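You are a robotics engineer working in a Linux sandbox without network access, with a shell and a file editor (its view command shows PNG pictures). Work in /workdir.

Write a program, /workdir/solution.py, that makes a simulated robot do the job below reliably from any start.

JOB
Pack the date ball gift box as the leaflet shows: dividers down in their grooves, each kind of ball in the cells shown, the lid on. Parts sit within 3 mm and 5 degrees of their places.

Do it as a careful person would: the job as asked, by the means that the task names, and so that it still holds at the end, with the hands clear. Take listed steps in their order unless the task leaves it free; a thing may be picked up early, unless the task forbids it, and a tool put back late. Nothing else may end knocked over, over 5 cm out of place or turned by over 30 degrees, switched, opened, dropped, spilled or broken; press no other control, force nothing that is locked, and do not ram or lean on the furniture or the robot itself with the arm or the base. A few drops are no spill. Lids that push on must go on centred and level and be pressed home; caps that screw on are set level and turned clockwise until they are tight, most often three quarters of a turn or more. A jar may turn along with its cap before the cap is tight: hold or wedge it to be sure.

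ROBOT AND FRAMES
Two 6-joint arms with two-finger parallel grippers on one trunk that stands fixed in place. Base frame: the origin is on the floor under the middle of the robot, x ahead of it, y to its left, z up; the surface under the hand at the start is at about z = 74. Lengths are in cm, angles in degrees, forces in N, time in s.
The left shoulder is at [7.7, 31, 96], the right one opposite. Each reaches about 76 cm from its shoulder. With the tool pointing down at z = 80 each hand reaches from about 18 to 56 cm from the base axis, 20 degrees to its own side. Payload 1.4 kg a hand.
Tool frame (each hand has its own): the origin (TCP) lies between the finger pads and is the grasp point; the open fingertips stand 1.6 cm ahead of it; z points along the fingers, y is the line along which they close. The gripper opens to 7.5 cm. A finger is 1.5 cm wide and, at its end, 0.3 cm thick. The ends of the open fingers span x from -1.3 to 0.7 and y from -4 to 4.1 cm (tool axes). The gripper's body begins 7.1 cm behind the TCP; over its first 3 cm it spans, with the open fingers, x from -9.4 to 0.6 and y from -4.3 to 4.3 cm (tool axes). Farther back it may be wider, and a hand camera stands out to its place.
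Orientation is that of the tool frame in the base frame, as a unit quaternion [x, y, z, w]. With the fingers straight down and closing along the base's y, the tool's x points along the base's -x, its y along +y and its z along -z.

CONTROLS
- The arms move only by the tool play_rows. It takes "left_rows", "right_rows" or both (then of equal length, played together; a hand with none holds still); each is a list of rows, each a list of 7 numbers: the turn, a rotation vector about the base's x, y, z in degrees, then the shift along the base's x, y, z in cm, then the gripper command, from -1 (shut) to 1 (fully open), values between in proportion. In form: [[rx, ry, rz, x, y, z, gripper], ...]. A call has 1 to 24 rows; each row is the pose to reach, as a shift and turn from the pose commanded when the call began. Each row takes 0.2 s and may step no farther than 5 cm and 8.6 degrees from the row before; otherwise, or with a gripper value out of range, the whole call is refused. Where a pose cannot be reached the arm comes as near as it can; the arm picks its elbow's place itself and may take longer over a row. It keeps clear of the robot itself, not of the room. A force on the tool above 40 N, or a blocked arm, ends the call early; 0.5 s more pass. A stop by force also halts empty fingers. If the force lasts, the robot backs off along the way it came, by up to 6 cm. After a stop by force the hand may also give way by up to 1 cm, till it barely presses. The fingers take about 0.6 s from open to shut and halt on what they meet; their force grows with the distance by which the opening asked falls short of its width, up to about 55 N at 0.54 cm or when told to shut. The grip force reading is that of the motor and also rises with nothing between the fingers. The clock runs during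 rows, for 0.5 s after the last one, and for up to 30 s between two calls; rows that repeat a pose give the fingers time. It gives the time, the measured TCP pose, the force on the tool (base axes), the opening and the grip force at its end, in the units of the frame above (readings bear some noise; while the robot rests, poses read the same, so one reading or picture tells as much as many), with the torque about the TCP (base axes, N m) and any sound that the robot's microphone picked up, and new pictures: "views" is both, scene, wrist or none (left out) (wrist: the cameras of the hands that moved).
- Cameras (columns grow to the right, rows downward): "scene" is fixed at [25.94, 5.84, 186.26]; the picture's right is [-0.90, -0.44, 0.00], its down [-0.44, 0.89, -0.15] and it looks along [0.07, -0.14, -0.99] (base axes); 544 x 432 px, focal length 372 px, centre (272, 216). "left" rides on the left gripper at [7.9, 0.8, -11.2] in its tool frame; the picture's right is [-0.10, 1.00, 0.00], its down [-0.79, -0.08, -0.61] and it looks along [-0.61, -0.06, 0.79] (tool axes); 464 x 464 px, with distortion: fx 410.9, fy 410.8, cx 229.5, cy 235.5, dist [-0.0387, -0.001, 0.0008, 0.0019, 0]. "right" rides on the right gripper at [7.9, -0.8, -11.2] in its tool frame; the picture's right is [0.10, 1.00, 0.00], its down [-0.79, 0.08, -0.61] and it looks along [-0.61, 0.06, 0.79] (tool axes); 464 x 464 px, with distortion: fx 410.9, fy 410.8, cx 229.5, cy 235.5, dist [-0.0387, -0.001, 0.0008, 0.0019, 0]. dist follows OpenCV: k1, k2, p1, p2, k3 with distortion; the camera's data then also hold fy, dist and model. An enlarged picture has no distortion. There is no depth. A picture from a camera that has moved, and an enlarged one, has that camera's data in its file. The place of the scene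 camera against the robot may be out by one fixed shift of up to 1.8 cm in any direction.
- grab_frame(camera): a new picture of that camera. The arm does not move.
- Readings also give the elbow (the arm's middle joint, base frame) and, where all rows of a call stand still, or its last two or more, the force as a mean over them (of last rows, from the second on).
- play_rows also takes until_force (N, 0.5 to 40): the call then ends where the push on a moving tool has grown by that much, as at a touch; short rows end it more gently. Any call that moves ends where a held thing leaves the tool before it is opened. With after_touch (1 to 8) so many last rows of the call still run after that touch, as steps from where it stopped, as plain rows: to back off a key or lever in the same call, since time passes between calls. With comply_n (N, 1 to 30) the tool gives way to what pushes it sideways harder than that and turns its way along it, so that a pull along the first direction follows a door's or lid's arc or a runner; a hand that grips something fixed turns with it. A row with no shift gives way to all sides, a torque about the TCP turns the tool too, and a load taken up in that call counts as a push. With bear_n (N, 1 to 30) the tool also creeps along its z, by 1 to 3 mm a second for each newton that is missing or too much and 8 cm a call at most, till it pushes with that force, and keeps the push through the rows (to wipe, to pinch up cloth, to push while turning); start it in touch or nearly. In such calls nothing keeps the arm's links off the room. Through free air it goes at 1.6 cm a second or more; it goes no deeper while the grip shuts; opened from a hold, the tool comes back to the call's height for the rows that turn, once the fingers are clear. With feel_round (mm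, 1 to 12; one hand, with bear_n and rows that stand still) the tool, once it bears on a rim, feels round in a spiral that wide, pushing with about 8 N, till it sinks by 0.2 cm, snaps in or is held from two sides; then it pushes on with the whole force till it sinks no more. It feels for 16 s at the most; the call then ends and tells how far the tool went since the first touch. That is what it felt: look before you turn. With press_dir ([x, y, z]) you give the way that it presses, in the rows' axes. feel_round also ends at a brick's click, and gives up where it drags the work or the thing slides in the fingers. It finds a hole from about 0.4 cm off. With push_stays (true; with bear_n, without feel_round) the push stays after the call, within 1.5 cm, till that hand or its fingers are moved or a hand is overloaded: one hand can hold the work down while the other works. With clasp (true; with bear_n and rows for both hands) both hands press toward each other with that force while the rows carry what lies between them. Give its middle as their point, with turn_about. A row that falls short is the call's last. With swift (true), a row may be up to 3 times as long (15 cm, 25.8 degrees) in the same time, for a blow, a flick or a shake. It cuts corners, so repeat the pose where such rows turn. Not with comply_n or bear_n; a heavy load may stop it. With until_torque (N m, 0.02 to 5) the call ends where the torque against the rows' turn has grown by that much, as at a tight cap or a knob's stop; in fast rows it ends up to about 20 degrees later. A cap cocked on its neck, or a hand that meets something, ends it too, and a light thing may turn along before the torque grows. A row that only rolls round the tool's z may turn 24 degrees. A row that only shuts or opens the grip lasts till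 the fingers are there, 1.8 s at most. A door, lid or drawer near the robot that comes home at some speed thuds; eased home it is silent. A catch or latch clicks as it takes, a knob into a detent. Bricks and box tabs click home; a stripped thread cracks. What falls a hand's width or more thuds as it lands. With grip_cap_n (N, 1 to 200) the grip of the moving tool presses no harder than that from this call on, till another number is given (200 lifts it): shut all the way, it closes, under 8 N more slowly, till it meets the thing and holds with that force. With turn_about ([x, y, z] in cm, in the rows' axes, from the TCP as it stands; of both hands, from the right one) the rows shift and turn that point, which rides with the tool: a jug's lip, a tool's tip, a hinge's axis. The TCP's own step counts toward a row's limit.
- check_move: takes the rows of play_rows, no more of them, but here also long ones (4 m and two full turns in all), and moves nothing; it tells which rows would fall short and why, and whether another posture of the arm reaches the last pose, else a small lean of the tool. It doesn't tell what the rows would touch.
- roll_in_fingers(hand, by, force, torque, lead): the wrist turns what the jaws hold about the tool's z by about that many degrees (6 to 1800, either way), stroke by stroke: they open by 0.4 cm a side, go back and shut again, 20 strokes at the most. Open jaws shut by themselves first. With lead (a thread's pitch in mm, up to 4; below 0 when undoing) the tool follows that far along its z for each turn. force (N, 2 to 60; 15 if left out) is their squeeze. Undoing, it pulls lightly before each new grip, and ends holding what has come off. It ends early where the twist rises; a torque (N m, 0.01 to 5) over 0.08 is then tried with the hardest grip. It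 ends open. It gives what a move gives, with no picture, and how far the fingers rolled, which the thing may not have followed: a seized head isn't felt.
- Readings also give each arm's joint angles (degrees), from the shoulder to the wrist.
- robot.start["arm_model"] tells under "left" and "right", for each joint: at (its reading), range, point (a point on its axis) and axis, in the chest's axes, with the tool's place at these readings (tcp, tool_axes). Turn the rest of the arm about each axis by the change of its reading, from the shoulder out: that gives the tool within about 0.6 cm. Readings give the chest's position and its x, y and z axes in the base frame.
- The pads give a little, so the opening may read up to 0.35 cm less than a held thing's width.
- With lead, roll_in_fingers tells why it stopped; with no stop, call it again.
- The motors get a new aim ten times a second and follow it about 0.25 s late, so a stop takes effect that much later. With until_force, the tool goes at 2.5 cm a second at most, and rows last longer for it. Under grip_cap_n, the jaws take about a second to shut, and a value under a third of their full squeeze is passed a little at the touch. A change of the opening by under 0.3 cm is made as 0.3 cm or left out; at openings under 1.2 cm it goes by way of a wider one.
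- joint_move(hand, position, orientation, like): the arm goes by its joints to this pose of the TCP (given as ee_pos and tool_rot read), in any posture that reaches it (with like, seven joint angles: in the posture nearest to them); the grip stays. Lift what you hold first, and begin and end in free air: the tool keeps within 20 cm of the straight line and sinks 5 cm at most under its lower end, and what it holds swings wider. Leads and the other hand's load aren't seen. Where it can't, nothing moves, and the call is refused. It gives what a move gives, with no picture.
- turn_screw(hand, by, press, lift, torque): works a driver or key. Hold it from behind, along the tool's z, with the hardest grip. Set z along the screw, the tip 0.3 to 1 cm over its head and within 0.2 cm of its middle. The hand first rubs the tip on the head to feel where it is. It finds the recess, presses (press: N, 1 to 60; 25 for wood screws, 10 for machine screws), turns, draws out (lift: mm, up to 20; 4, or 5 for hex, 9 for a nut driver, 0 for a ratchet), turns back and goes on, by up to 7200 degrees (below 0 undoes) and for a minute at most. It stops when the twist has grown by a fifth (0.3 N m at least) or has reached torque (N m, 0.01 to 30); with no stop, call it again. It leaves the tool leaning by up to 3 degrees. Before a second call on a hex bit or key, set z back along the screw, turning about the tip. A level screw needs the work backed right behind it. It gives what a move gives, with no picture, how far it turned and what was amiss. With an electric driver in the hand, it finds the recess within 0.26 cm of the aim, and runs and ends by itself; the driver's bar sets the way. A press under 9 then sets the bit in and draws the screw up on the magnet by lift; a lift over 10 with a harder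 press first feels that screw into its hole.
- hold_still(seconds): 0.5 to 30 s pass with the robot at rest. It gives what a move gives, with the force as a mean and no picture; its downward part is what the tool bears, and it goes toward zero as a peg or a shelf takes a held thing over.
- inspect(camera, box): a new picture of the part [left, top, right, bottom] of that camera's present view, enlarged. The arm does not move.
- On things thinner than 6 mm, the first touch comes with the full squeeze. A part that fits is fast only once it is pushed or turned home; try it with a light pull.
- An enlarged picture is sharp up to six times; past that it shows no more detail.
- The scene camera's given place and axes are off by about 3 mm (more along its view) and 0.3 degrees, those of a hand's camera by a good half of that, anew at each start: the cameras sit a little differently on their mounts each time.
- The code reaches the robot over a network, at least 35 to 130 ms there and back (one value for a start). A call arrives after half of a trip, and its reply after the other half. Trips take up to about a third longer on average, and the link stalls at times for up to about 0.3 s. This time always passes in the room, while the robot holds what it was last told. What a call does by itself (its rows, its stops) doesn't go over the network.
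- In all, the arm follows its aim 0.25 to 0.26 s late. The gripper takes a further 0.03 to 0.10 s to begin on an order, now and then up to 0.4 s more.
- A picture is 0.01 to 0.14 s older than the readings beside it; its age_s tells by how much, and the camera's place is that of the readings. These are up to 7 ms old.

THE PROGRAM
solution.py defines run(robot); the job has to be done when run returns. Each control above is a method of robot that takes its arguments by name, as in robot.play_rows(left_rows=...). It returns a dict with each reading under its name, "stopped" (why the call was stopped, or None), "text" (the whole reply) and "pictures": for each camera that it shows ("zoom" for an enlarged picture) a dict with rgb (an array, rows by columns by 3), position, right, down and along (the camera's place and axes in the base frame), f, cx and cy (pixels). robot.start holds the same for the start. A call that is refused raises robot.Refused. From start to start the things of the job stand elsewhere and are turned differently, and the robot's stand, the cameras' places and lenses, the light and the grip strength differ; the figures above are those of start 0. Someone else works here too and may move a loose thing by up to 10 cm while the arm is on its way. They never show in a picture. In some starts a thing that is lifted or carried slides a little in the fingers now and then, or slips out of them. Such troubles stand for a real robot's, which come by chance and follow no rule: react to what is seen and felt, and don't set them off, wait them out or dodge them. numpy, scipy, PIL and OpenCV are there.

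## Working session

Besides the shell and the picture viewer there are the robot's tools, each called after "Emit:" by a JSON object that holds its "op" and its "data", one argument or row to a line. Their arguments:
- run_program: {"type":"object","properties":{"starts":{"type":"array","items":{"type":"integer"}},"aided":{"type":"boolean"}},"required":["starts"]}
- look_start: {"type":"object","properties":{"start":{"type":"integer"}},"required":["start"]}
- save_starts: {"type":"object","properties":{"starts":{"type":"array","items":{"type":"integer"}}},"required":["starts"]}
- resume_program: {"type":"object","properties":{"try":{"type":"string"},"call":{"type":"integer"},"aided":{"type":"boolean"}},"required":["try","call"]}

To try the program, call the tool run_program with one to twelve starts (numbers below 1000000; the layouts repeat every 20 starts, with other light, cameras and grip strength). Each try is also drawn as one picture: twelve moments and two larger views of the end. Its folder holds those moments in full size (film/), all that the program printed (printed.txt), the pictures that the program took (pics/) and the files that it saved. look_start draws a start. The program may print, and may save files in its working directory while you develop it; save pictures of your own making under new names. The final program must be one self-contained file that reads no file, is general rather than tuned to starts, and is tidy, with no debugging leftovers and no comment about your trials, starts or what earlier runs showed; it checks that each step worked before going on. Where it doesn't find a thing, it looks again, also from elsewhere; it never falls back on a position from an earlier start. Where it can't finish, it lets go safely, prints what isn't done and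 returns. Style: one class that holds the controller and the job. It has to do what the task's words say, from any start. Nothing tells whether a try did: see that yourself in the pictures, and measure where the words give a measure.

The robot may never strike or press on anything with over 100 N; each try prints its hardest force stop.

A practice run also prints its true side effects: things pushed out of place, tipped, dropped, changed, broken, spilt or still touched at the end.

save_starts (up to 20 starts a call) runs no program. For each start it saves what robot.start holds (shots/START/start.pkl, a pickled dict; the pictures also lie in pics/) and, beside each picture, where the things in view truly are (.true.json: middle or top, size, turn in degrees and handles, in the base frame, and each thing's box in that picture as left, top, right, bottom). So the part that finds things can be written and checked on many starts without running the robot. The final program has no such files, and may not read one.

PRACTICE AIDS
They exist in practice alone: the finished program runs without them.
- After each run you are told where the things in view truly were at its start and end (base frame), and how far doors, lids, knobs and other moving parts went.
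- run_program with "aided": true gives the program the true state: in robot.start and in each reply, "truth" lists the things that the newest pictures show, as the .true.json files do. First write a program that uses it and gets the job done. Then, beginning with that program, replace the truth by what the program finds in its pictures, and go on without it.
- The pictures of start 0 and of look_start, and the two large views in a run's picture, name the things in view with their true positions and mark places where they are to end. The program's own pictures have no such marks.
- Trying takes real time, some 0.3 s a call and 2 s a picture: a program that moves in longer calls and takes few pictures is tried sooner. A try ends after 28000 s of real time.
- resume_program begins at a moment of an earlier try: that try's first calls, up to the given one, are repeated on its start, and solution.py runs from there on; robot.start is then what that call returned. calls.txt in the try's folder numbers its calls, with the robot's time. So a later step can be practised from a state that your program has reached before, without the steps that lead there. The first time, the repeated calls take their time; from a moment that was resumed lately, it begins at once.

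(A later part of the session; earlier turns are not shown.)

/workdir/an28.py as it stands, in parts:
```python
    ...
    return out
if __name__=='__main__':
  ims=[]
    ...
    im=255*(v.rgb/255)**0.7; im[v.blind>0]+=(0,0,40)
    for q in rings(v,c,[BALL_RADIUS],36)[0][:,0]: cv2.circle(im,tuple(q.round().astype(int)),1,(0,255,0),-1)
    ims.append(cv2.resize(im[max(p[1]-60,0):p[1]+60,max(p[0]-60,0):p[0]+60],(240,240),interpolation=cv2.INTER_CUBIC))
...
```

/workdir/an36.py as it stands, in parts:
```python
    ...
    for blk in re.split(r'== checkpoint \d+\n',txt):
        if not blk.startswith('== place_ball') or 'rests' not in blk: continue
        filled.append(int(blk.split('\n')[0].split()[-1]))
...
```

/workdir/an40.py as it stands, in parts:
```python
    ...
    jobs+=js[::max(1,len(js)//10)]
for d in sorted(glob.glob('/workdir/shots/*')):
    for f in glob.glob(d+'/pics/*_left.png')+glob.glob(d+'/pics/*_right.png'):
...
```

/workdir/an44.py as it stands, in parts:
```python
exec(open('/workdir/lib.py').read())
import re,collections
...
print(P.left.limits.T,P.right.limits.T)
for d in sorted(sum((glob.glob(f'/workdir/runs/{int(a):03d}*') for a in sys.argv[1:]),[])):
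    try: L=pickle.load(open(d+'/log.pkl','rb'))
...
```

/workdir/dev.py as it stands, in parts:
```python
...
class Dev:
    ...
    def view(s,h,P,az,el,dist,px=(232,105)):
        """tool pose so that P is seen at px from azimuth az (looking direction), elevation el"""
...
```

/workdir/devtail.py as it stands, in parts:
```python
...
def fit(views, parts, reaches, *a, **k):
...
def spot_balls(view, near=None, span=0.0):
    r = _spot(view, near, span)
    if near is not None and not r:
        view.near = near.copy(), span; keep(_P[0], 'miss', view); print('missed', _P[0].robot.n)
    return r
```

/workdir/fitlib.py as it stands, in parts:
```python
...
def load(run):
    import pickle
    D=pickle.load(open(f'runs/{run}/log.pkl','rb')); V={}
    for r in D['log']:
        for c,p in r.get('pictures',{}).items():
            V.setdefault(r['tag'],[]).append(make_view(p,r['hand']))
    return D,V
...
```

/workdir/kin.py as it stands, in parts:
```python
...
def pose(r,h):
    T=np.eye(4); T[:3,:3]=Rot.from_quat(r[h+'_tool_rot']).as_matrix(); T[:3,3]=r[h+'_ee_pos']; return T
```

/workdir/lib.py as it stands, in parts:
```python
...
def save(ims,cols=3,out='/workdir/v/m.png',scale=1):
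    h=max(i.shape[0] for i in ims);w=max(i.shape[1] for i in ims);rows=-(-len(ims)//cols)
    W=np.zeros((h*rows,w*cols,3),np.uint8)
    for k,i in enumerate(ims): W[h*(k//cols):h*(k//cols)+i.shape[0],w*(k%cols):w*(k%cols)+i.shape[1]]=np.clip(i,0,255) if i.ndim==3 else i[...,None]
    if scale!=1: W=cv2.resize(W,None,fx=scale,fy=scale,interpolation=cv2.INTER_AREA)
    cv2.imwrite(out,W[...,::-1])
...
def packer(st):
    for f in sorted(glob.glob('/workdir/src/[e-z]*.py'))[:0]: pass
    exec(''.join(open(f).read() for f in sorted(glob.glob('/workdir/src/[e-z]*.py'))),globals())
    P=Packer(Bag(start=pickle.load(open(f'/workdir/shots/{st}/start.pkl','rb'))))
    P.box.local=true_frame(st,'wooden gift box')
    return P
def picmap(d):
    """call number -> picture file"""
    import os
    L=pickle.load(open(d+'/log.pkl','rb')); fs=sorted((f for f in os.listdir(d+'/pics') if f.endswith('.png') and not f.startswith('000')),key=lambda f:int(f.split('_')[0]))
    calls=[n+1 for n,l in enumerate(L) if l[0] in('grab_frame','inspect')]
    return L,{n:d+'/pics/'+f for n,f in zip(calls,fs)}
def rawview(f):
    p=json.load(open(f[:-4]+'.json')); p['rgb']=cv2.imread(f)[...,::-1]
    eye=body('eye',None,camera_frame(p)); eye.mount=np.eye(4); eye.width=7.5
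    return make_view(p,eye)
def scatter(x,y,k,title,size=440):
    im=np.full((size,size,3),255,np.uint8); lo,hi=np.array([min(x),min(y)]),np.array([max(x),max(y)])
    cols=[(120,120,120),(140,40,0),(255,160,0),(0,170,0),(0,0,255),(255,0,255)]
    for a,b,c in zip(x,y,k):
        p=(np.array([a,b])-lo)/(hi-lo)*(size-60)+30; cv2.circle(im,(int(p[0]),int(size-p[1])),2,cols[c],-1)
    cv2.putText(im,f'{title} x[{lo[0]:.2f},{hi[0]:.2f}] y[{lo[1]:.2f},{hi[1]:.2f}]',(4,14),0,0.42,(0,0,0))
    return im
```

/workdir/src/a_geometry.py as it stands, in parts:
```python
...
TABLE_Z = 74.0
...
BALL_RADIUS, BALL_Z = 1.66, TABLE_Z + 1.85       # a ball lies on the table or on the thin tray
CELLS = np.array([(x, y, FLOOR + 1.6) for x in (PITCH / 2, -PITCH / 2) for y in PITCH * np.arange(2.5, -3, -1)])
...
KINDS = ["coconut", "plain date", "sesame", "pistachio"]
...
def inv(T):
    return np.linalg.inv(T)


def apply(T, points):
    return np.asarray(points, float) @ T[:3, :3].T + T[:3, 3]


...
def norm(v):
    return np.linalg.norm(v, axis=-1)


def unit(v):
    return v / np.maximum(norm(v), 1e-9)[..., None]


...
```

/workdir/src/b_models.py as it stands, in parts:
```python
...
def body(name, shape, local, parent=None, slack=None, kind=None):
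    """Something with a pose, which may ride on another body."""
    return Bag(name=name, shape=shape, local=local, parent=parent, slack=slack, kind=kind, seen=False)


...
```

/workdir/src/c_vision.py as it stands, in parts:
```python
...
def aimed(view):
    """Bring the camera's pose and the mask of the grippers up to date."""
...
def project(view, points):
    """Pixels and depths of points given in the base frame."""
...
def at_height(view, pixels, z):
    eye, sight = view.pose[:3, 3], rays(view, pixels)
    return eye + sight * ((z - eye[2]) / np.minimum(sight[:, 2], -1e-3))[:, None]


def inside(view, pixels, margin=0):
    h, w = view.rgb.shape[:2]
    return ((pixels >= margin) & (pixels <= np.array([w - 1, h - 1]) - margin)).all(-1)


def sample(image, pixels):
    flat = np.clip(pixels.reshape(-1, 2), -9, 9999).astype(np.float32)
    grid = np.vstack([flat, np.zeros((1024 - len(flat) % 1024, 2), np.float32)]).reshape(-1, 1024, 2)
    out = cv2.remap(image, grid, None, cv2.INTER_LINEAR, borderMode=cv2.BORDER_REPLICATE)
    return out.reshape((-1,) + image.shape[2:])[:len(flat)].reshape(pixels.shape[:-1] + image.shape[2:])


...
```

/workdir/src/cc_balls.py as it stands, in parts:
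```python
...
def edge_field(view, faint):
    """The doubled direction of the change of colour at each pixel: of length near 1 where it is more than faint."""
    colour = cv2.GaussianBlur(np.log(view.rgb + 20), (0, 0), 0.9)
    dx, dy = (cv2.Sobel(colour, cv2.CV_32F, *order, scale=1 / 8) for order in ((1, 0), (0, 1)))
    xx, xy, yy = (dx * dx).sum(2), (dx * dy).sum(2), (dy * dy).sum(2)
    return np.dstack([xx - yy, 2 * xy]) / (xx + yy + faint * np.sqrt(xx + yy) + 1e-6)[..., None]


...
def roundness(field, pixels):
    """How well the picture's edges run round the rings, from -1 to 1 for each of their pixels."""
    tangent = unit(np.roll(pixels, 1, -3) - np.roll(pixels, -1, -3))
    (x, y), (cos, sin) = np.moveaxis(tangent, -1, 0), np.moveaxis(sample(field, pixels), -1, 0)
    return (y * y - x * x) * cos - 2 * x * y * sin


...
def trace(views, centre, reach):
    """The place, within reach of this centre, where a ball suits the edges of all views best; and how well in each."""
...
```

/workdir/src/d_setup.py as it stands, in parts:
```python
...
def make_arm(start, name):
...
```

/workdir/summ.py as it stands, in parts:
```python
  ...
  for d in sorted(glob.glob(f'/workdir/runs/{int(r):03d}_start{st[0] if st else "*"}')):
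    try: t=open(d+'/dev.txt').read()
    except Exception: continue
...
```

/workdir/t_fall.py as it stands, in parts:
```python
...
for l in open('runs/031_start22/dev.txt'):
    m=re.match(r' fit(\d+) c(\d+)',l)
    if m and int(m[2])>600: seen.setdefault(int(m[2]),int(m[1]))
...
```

```bash
cd /workdir && cat > an45.py <<'E'
exec(open('/workdir/lib.py').read())
import re
R=[]
for d in sorted(sum((glob.glob(f'/workdir/runs/{int(a):03d}*') for a in sys.argv[1:]),[])):
    t=open(d+'/dev.txt').read(); out=[]
    for b in t.split('== place_ball')[1:]:
        m=re.search(r'take (\w+) ([a-z ]+) \[.*?\] (\S+)\n(?:.*\n)*?took True width (\S+) force \S+ in hand \[(.*?)\]',b)
        if not m: continue
        last=None
        for n in re.findall(r' fit(\d+) ',b[m.end():]):
            views=pickle.load(open(f'{d}/fit{n}.pkl','rb'))[0]
            held=[x for x in views[0].clutter if x.name=='ball' and x.parent.name in('left','right')]
            if held: last=held[0].local[:3,3]
            elif last is not None: break
        e=np.array(m[5].split(),float)
        if last is not None and norm(last-e)>0.02:
            R.append((d[-2:],m[1][0],KINDS.index(m[2]),float(m[3]),float(m[4]),e,last))
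for st in sorted({r[0] for r in R}):
    for a in 'lr':
        S=[r for r in R if r[0]==st and r[1]==a]
        if S: print(st,a,len(S),'w',np.array([r[4] for r in S]),'mean',np.mean([r[6] for r in S],0),'sd',np.std([r[6] for r in S],0))
A=np.array([r[6] for r in R]); E=np.array([r[5] for r in R]); K=np.array([r[2] for r in R]); W=np.array([r[4] for r in R])
print('all',A.mean(0),A.std(0),np.percentile(A,[0,2,98,100],axis=0).T)
for k in range(4): print(k,(A-E)[K==k].mean(0),(A-E)[K==k].std(0),W[K==k].mean())
save([scatter(A[:,0],A[:,2],K,'z vs x'),scatter(A[:,2],W,K,'w vs z')],2)
E
python3 an45.py 38
```

```text
40 l 6 w [3.25 3.07 3.22 3.22 3.25 3.01] mean [-0.27  0.08  1.25] sd [0.15 0.02 0.22]
40 r 6 w [3.25 3.29 3.22 3.25 3.25 3.25] mean [-0.06  0.07  1.17] sd [0.07 0.02 0.22]
44 l 10 w [3.25 3.2  3.25 3.17 3.22 3.2  3.22 3.25 3.12 3.15] mean [-0.34  0.1   1.27] sd [0.17 0.02 0.27]
44 r 2 w [3.25 3.25] mean [-0.21 -0.05  1.09] sd [0.22 0.01 0.18]
47 l 12 w [3.25 3.21 3.19 3.25 3.25 3.27 3.12 3.29 3.21 3.12 3.25 3.23] mean [-0.34  0.38  1.15] sd [0.19 0.02 0.26]
48 l 12 w [3.23 3.25 3.26 3.23 3.22 3.07 3.25 3.18 3.23 3.25 3.1  3.28] mean [-0.34  0.14  1.35] sd [0.27 0.03 0.26]
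50 l 9 w [3.22 3.1  3.25 3.28 3.25 3.28 3.22 3.28 3.28] mean [-0.34  0.07  1.38] sd [0.15 0.03 0.18]
50 r 2 w [3.25 3.22] mean [-0.07  0.12  1.13] sd [0.33 0.02 0.26]
52 l 2 w [3.31 3.13] mean [-0.26 -0.05  1.12] sd [0.   0.01 0.04]
53 l 12 w [3.19 3.27 3.12 3.23 3.27 3.12 3.27 3.19 3.27 3.27 3.27 3.27] mean [-0.19  0.29  1.22] sd [0.23 0.03 0.28]
54 l 12 w [3.28 3.28 3.2  3.25 3.25 3.09 3.25 3.28 3.28 3.2  3.28 3.22] mean [-0.11 -0.03  1.22] sd [0.34 0.02 0.4 ]
all [-0.25  0.14  1.24] [0.25 0.14 0.28] [[-0.75 -0.64  0.32  0.43]
 [-0.07 -0.06  0.4   0.41]
 [ 0.37  0.62  1.7   1.95]]
0 [-0.08  0.14  0.13] [0.15 0.13 0.19] 3.2476190476190485
1 [-0.04  0.13  0.01] [0.17 0.14 0.25] 3.1731818181818183
2 [-0.15  0.15  0.2 ] [0.16 0.13 0.25] 3.2357142857142867
3 [-0.16  0.14  0.21] [0.15 0.15 0.18] 3.236190476190476
```

View /workdir/v/m.png

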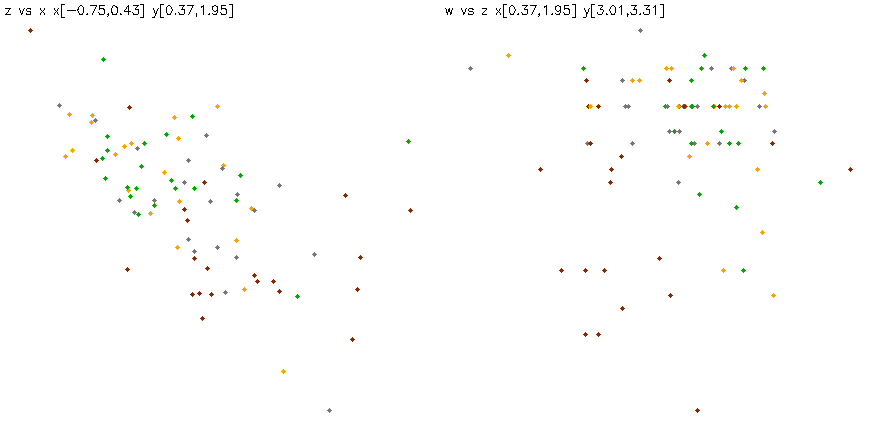

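```bash
cd /workdir && cat > an46.py <<'E'
exec(open('/workdir/lib.py').read())
import re
from multiprocessing import Pool
def one(j):
    d,n,cell,tr,kind=j
    views,parts,reaches,a,k=pickle.load(open(f'{d}/fit{n}.pkl','rb'))
    for v in views: v.rgb=v.rgb.astype(np.float32)
    fit(views,parts,reaches)
    for v in views: v.rgb=v.rgb.astype(np.uint8); v.clutter=(); 
    return d[-2:],n,kind,views,parts[0].local,cell,tr
jobs=[]
for d in sorted(sum((glob.glob(f'/workdir/runs/{int(a):03d}*') for a in sys.argv[1:]),[])):
    t=open(d+'/dev.txt').read()
    for b in t.split('== place_ball')[1:]:
        cell=int(b.split()[1]); n=None
        for l in b.split('\n'):
            if l.startswith(' fit'): n=l[4:7]
            if l.startswith('rests') and 'true' in l:
                jobs.append((d,n,cell,np.array(re.findall(r'\[(.*?)\]',l)[1].split(),float),[0,1,2,3,0,1,2,3,0,1,2,3][cell]))
with Pool(2) as p: R=p.map(one,jobs)
pickle.dump(R,open('/workdir/v/rests.pkl','wb')); print(len(R))
E
python3 an46.py 38; cat > an47.py <<'E'
exec(open('/workdir/lib.py').read())
R=pickle.load(open('/workdir/v/rests.pkl','rb'))
for reach in (0.8,np.array([.8,.8,.3]),np.array([.8,.8,.1]),np.array([.7,.7,.0])):
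    E=[];S=[]
    for st,n,kind,views,B,cell,tr in R:
        for v in views: v.rgb=v.rgb.astype(np.float32)
        c,m=trace(views,apply(B,CELLS[cell]),reach); E.append(apply(inv(B),c)-CELLS[cell]-tr); S.append(m)
    E=np.array(E);S=np.array(S);K=np.array([r[2] for r in R]); e=norm(E[:,:2])
    print(reach,'mean',E.mean(0),'sd',E.std(0),'by kind',np.array([np.sqrt((e[K==k]**2).mean()) for k in range(4)]),'worst',[(R[i][0],R[i][1],int(K[i]),round(float(e[i]),2)) for i in np.argsort(-e)[:3]],'share',np.sort(S.sum(1))[:4],np.sort(S[:,0])[:3])
E
python3 an47.py
```

```text
91
0.8 mean [ 0.01 -0.02  0.07] sd [0.07 0.05 0.04] by kind [0.09 0.07 0.09 0.1 ] worst [('40', '338', 3, 0.25), ('54', '192', 0, 0.21), ('54', '276', 2, 0.18)] share [0.68 0.72 0.72 0.72] [0.33 0.34 0.34]
[0.8 0.8 0.3] mean [ 0.01 -0.02  0.08] sd [0.07 0.05 0.03] by kind [0.09 0.07 0.09 0.1 ] worst [('40', '338', 3, 0.25), ('54', '192', 0, 0.21), ('54', '276', 2, 0.18)] share [0.68 0.72 0.72 0.72] [0.33 0.34 0.35]
[0.8 0.8 0.1] mean [ 0.02 -0.02  0.06] sd [0.07 0.05 0.03] by kind [0.09 0.07 0.09 0.1 ] worst [('40', '338', 3, 0.21), ('40', '328', 3, 0.2), ('54', '192', 0, 0.18)] share [0.68 0.72 0.72 0.72] [0.33 0.34 0.35]
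[0.7 0.7 0. ] mean [ 0.05 -0.02 -0.01] sd [0.08 0.07 0.03] by kind [0.13 0.11 0.12 0.12] worst [('54', '192', 0, 0.41), ('54', '276', 2, 0.3), ('40', '328', 3, 0.29)] share [0.6  0.6  0.63 0.64] [0.23 0.26 0.26]
```

```bash
cd /workdir && cat > an48.py <<'E'
exec(open('/workdir/lib.py').read())
def snags(view, centres):
    """Points round these balls where a sharp edge, such as the tray's rim, would be in a finger's way."""
    ring = np.array([(r * np.cos(a), r * np.sin(a), -0.5) for r in (1.9, 2.3, 2.7) for a in np.radians(range(0, 360, 10))])
    points = (centres[:, None] + ring).reshape(-1, 3)
    pixels, eye = project(view, points)[0], view.pose[:3, 3]
    bare = (norm(np.cross(unit(points - eye)[:, None], centres - eye)) > BALL_RADIUS + 0.3).all(1)
    return points[bare & (norm(sample(edge_field(view, 0.05), pixels)) > 0.6) & (sample(view.blind, pixels) == 0) & inside(view,pixels)], points
ims=[]
import re
for st in (53,50,47,44,40,54):
    d=f'/workdir/runs/038_start{st}'; L,M=picmap(d)
    c=int(re.search(r'surveyed.*\n== checkpoint (\d+)',open(d+'/dev.txt').read())[1])
    P,_=pickle.load(open(f'{d}/state{c:03d}.pkl','rb')); 
    v=rawview(M[c]); h=body('left',None,v.pose@inv(P['left'].hand.mount)); h.width=7.5; h.mount=P['left'].hand.mount; v.eye=h; v.hands=[h]; aimed(v)
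    cs=np.array([at_height(v,project(v,s)[0],BALL_Z)[0] for s in spot_balls(v)])
    S,A=snags(v,cs); im=cv2.resize(v.rgb.astype(np.uint8),None,fx=2,fy=2)
    for p in project(v,S)[0]: cv2.circle(im,tuple((p*2+.5).astype(int)),2,(255,0,255),-1)
    ims.append(im[:480,100:850])
save(ims,2,scale=0.8)
E
python3 an48.py
```

```text
(no output)
```

View /workdir/v/m.png

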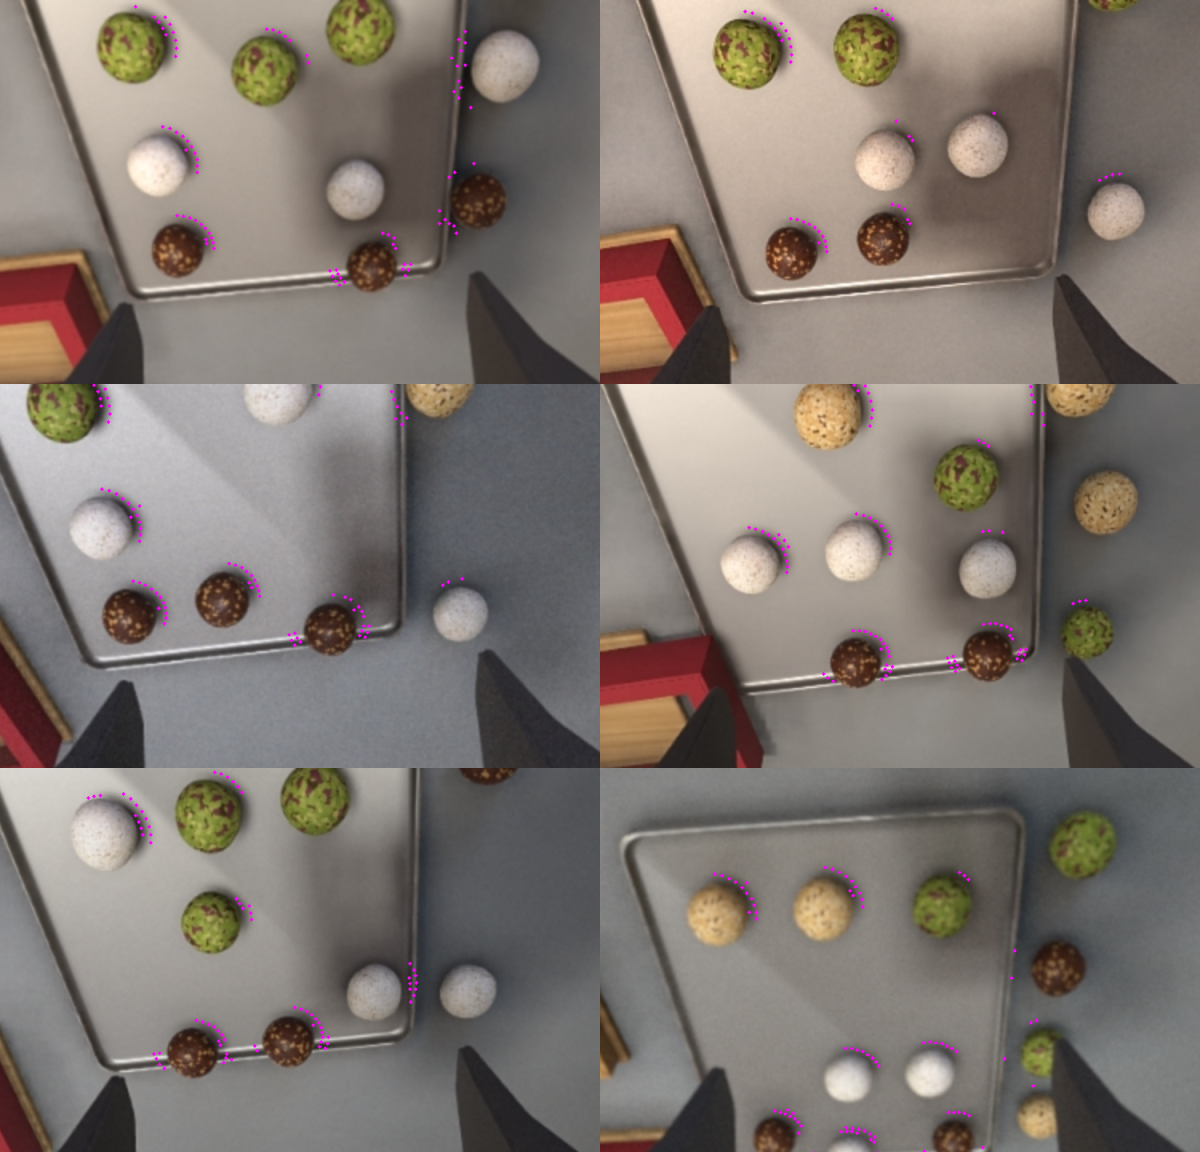

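```bash
cd /workdir && python3 - <<'E'
s=open('/workdir/an48.py').read()
a=s.index('def snags'); b=s.index('ims=[]')
s=s[:a]+'''def spot_rims(view):
    """Points along the long straight edges in a view, such as the tray's rim."""
    grey = (70 * np.log(view.rgb.mean(2) + 20) - 200).astype(np.uint8)
    lines = cv2.HoughLinesP(cv2.Canny(cv2.GaussianBlur(grey, (0, 0), 1), 12, 24, L2gradient=True) & ~view.blind, 1, 0.01, 80, None, 100, 40)
    return np.zeros((0, 3)) if lines is None else at_height(view, np.linspace(lines[:, 0, :2], lines[:, 0, 2:], 80), TABLE_Z + 1.2)
def spot_rims(view):
    lines = cv2.createLineSegmentDetector().detect(view.rgb.mean(2).astype(np.uint8))[0].reshape(-1, 2, 2)
    start, end = at_height(view, lines, TABLE_Z + 1.2).reshape(-1, 2, 3).transpose(1, 0, 2)
    long = (norm(end - start) > 3.5) & (sample(view.blind, lines.mean(1)) == 0)
    beyond = 2 * unit(end - start)
    return np.linspace((start - beyond)[long], (end + beyond)[long], 60).reshape(-1, 3)
'''+s[b:].replace('S,A=snags(v,cs)','S=spot_rims(v)').replace('astype(int)),2,','astype(int)),1,').replace('(53,50,47,44,40,54)','(53,50,47,44,48,54)')
open('/workdir/an49.py','w').write(s)
E
python3 -c "import cv2;print(cv2.__version__)"; python3 an49.py
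```

```text
4.12.0
```

View /workdir/v/m.png

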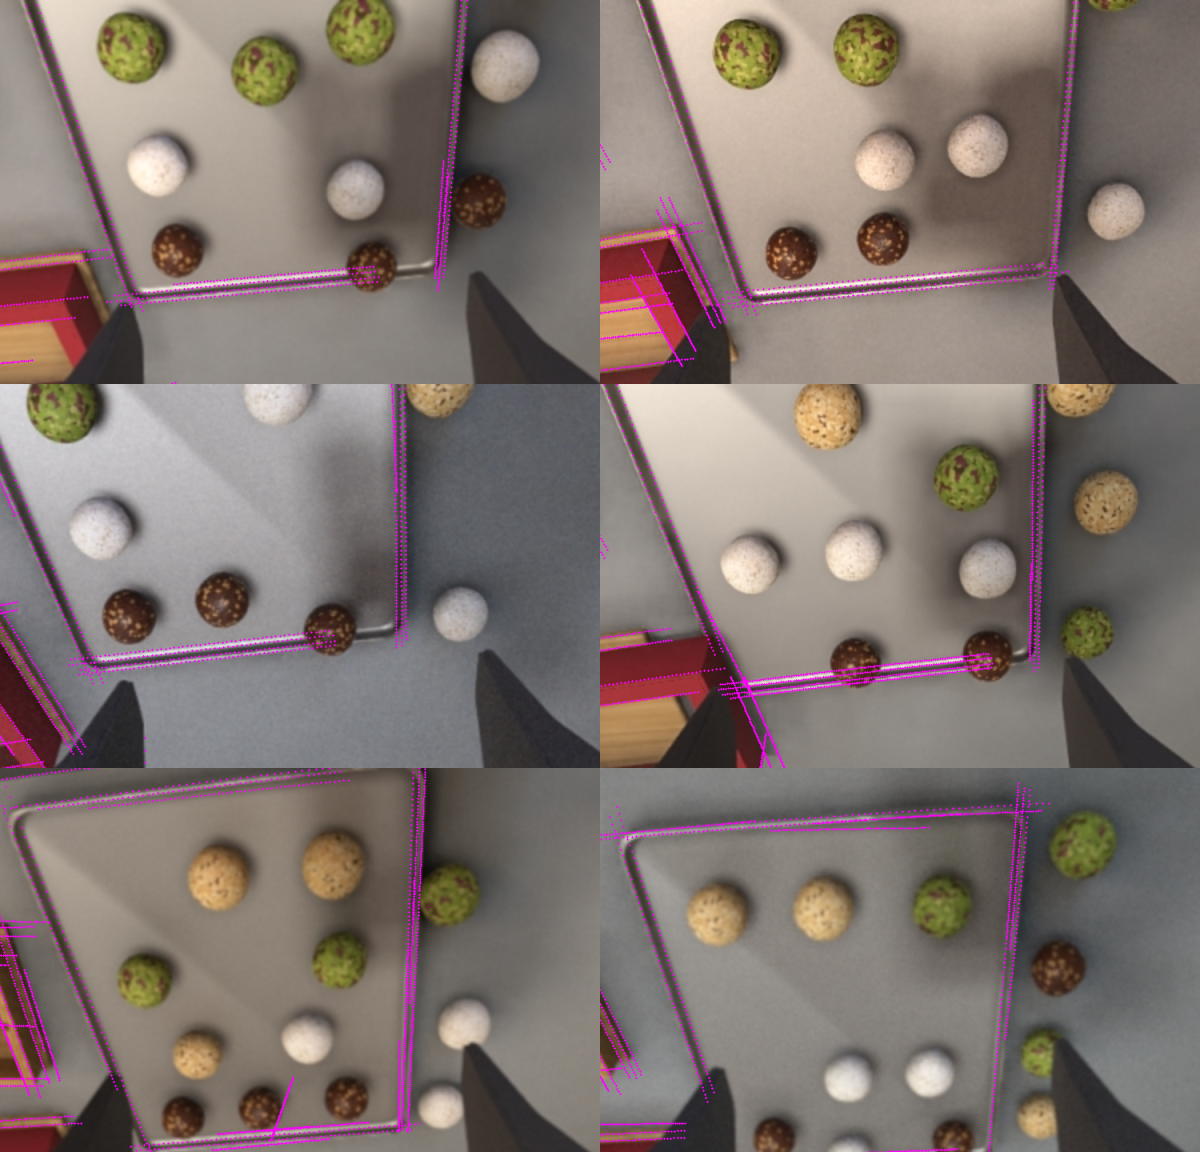

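```bash
cd /workdir && cat > an50.py <<'E'
exec(open('/workdir/lib.py').read())
ims=[]
for st in (47,53,54):
    d=f'/workdir/runs/038_start{st}'
    P,_=pickle.load(open(sorted(glob.glob(f'{d}/state*.pkl'))[0],'rb'))
    for a in ('left','right'):
        v=rawview(f'{d}/pics/000_{a}.png'); H=v.pose@inv(P[a].hand.mount)
        row=[]
        for s in (-1,1):
            pts=project(v,apply(H,[(x,s*y,1.6) for x in (0.5,-0.8) for y in (3.75,4.05)]+[(0.7,s*3.75,0)]))[0]
            c=pts[:4].mean(0).astype(int); k=6
            im=cv2.resize(v.rgb[c[1]-25:c[1]+25,c[0]-25:c[0]+25].astype(np.uint8),None,fx=k,fy=k,interpolation=cv2.INTER_CUBIC)
            im=(255*(im/255.)**0.6).astype(np.uint8)
            for p in pts: cv2.circle(im,tuple(((p-c+25+.5)*k).astype(int)),2,(255,0,255),-1)
            ims.append(im)
save(ims,4)
E
python3 an50.py
```

```text
(no output)
```

View /workdir/v/m.png

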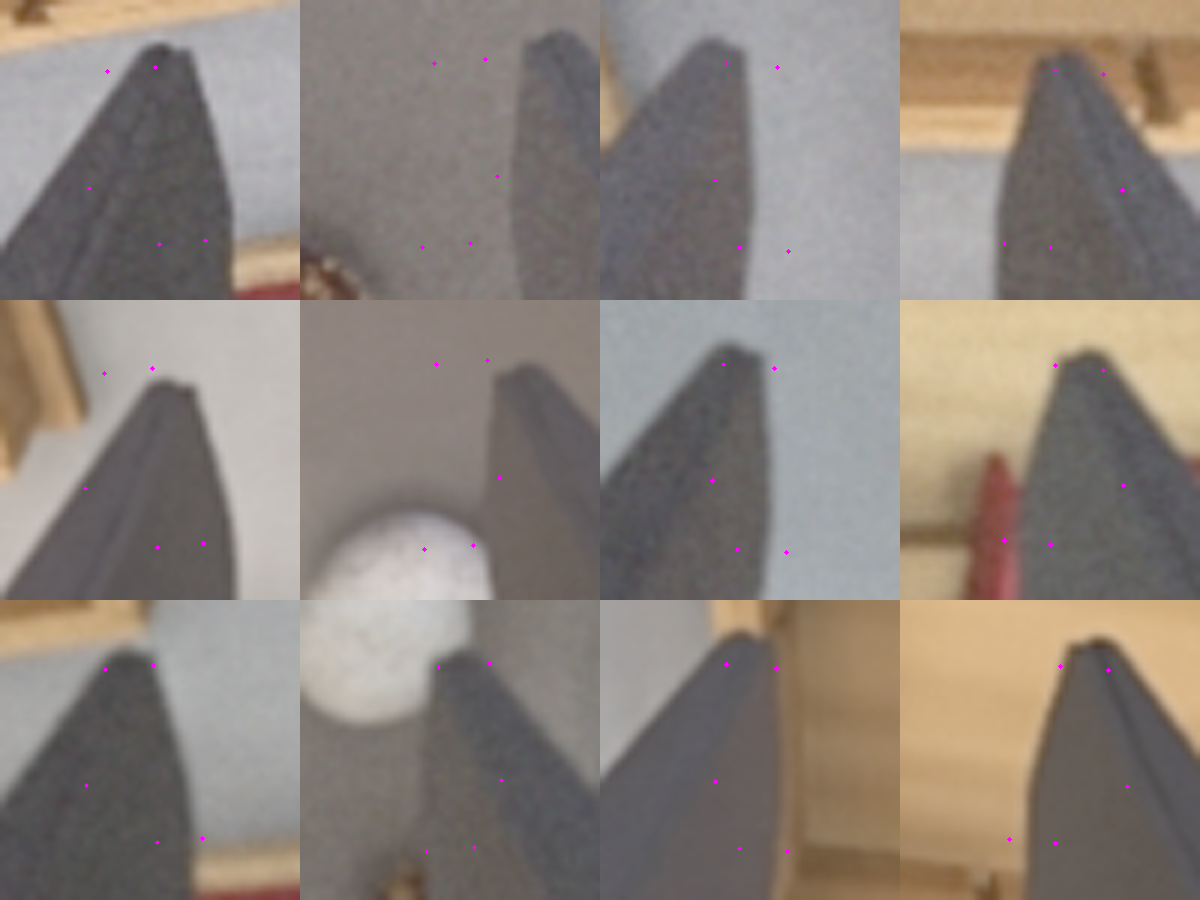

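```bash
cd /workdir && cat > an51.py <<'E'
exec(open('/workdir/lib.py').read())
from multiprocessing import Pool
import os
TIP=np.array([(0.72, 0.62, 0), (0.58, 0.25, 1.5), (0.58, 0, 1.5), (-0.8, 0, 1.6)])
def outline_of(TIP,width):
    edge=np.vstack([np.linspace(a,b,n,endpoint=False) for a,b,n in zip(TIP,TIP[1:],(14,6,14))])
    return np.array([(edge+(0,width/2,0))*(1,s,1) for s in (-1,1)])
def tips(view,TIP):
    O=outline_of(TIP,view.eye.width); field=edge_field(view,0.03)
    grid=np.array(list(product(np.linspace(-1,1,13),repeat=3))); shift=np.zeros(3)
    for reach in (0.9,0.3,0.1):
        f=cv2.GaussianBlur(field,(0,0),2.5*reach)
        S=shift+reach*grid
        px=project(view,apply(view.eye.local,O+S[:,None,None]))[0]
        m=roundness(f,px[...,None,:])[...,1:-1,0]
        sc=(np.maximum(m,0)**2).mean((1,2)); shift=S[sc.argmax()]
    return shift,sc.max()
def load(d,a):
    st=pickle.load(open(d+'/start.pkl','rb')); arm=make_arm(st,a); return arm.lens
def one(j): return tips(load(*j[:2]),j[2])
if __name__=='__main__':
  J=[(d,a,TIP) for d in sorted(glob.glob('/workdir/shots/*')) for a in ('left','right')]
  with Pool(2) as p: R=p.map(one,J)
  S=np.array([r[0] for r in R]); Q=np.array([r[1] for r in R])
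  print(len(S),'mean',S[0::2].mean(0),S[1::2].mean(0),'sd',S.std(0),'max',np.abs(S).max(0),'score',np.percentile(Q,[0,5,50,100]))
  ims=[]
  for i in list(np.argsort(Q)[:4])+list(np.argsort(-norm(S))[:2]):
    v=load(*J[i][:2]); px=project(v,apply(v.eye.local,outline_of(TIP,7.5)+S[i]))[0]; print(J[i][:2],S[i],Q[i])
    for pts in px:
        c=pts[17].astype(int)+(0,15); k=6
        im=cv2.resize(v.rgb[c[1]-25:c[1]+25,c[0]-25:c[0]+25].astype(np.uint8),None,fx=k,fy=k,interpolation=cv2.INTER_CUBIC)
        im=(255*(im/255.)**0.6).astype(np.uint8)
        for p in pts: cv2.circle(im,tuple(((p-c+25+.5)*k).astype(int)),2,(255,0,255),-1)
        ims.append(im)
  save(ims,4,scale=0.8)
E
time python3 an51.py
```

```text
80 mean [-0.1   0.01  0.08] [-0.07  0.03  0.01] sd [0.21 0.19 0.29] max [1.15 1.23 1.25] score [0.31 0.41 0.56 0.67]
('/workdir/shots/902', 'left') [-1.15  1.23 -1.25] 0.3090576540999302
('/workdir/shots/910', 'left') [-0.38 -0.63  0.85] 0.3286663289905394
('/workdir/shots/918', 'left') [-0.17  0.03 -0.05] 0.38061244123881
('/workdir/shots/911', 'left') [-0.1  -0.1   0.15] 0.40639147421076727
('/workdir/shots/902', 'left') [-1.15  1.23 -1.25] 0.3090576540999302
('/workdir/shots/13', 'left') [-0.57  0.32  1.03] 0.4693640319129633
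real	0m2.925s
user	0m4.450s
sys	0m0.918s
```

View /workdir/v/m.png

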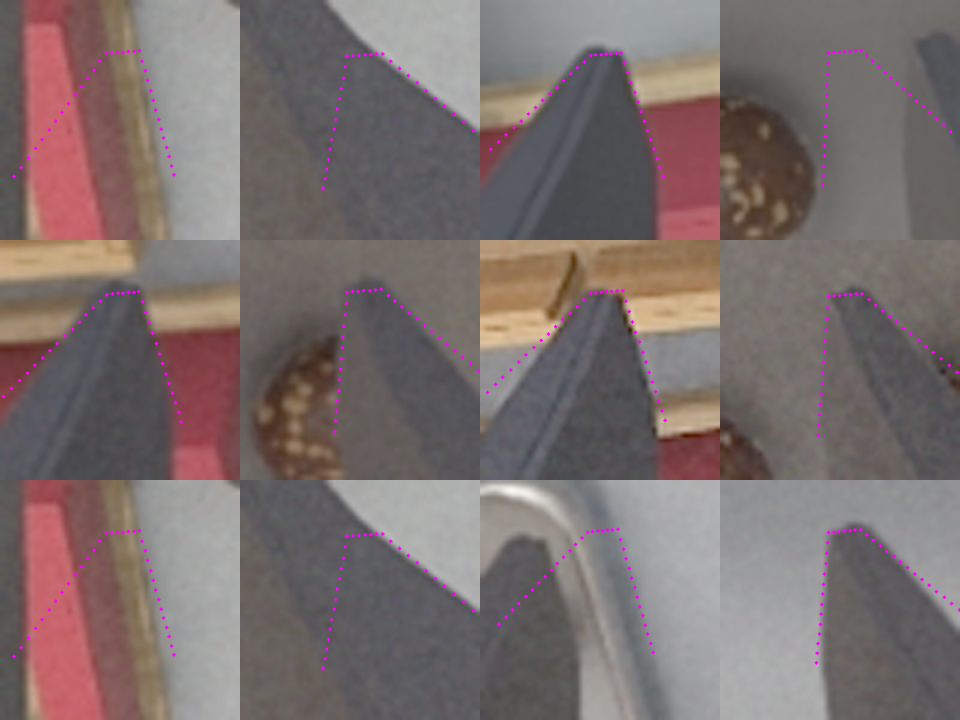

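```bash
cd /workdir && cat > an52.py <<'E'
from an51 import *
from scipy.optimize import minimize
J=[(d,a) for d in sorted(glob.glob('/workdir/shots/*')) for a in ('left','right')]
V=[load(*j) for j in J]; F=[cv2.GaussianBlur(edge_field(v,0.03),(0,0),0.8) for v in V]
def mk(p): return np.array([(0.72,p[0],0),(p[1],p[2],1.5),(p[3],p[4],1.5),(-0.8,p[5],1.6)])
p=np.array([0.62,0.58,0.25,0.58,0,0])
for it in range(4):
    R=[tips(v,mk(p)) for v in V]; S=np.array([r[0] for r in R]); Q=np.array([r[1] for r in R])
    good=np.flatnonzero((norm(S)<0.8)&(Q>np.percentile(Q,10))); m=S[good].mean(0)
    print(it,p,'mean',m,'sd',S[good].std(0),'score',np.percentile(Q,[0,5,50,100]),'wild',(norm(S)>0.8).sum())
    def cost(p):
        O=outline_of(mk(p),7.5)
        return -np.mean([(np.maximum(roundness(F[i],project(V[i],apply(V[i].eye.local,O+S[i]-m))[0][...,None,:])[...,1:-1,0],0)**2).mean() for i in good])
    p=minimize(cost,p,method='Powell',options=dict(xtol=0.005,ftol=1e-3,direc=np.eye(6)*0.05)).x
print(p)
E
time python3 an52.py
```

```text
0 [0.62 0.58 0.25 0.58 0.   0.  ] mean [-0.06  0.02  0.02] sd [0.16 0.11 0.17] score [0.31 0.41 0.56 0.67] wild 4
1 [0.43 0.61 0.23 0.52 0.   0.04] mean [-0.    0.02  0.01] sd [0.16 0.11 0.17] score [0.38 0.52 0.71 0.82] wild 4
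2 [ 0.42  0.61  0.23  0.53 -0.    0.04] mean [-0.    0.02  0.01] sd [0.16 0.11 0.17] score [0.38 0.52 0.71 0.82] wild 4
3 [ 0.42  0.61  0.23  0.53 -0.    0.04] mean [-0.    0.02  0.  ] sd [0.16 0.11 0.17] score [0.38 0.52 0.71 0.82] wild 4
[ 0.42  0.61  0.23  0.53 -0.    0.04]
real	0m21.601s
user	0m19.910s
sys	0m2.364s
```

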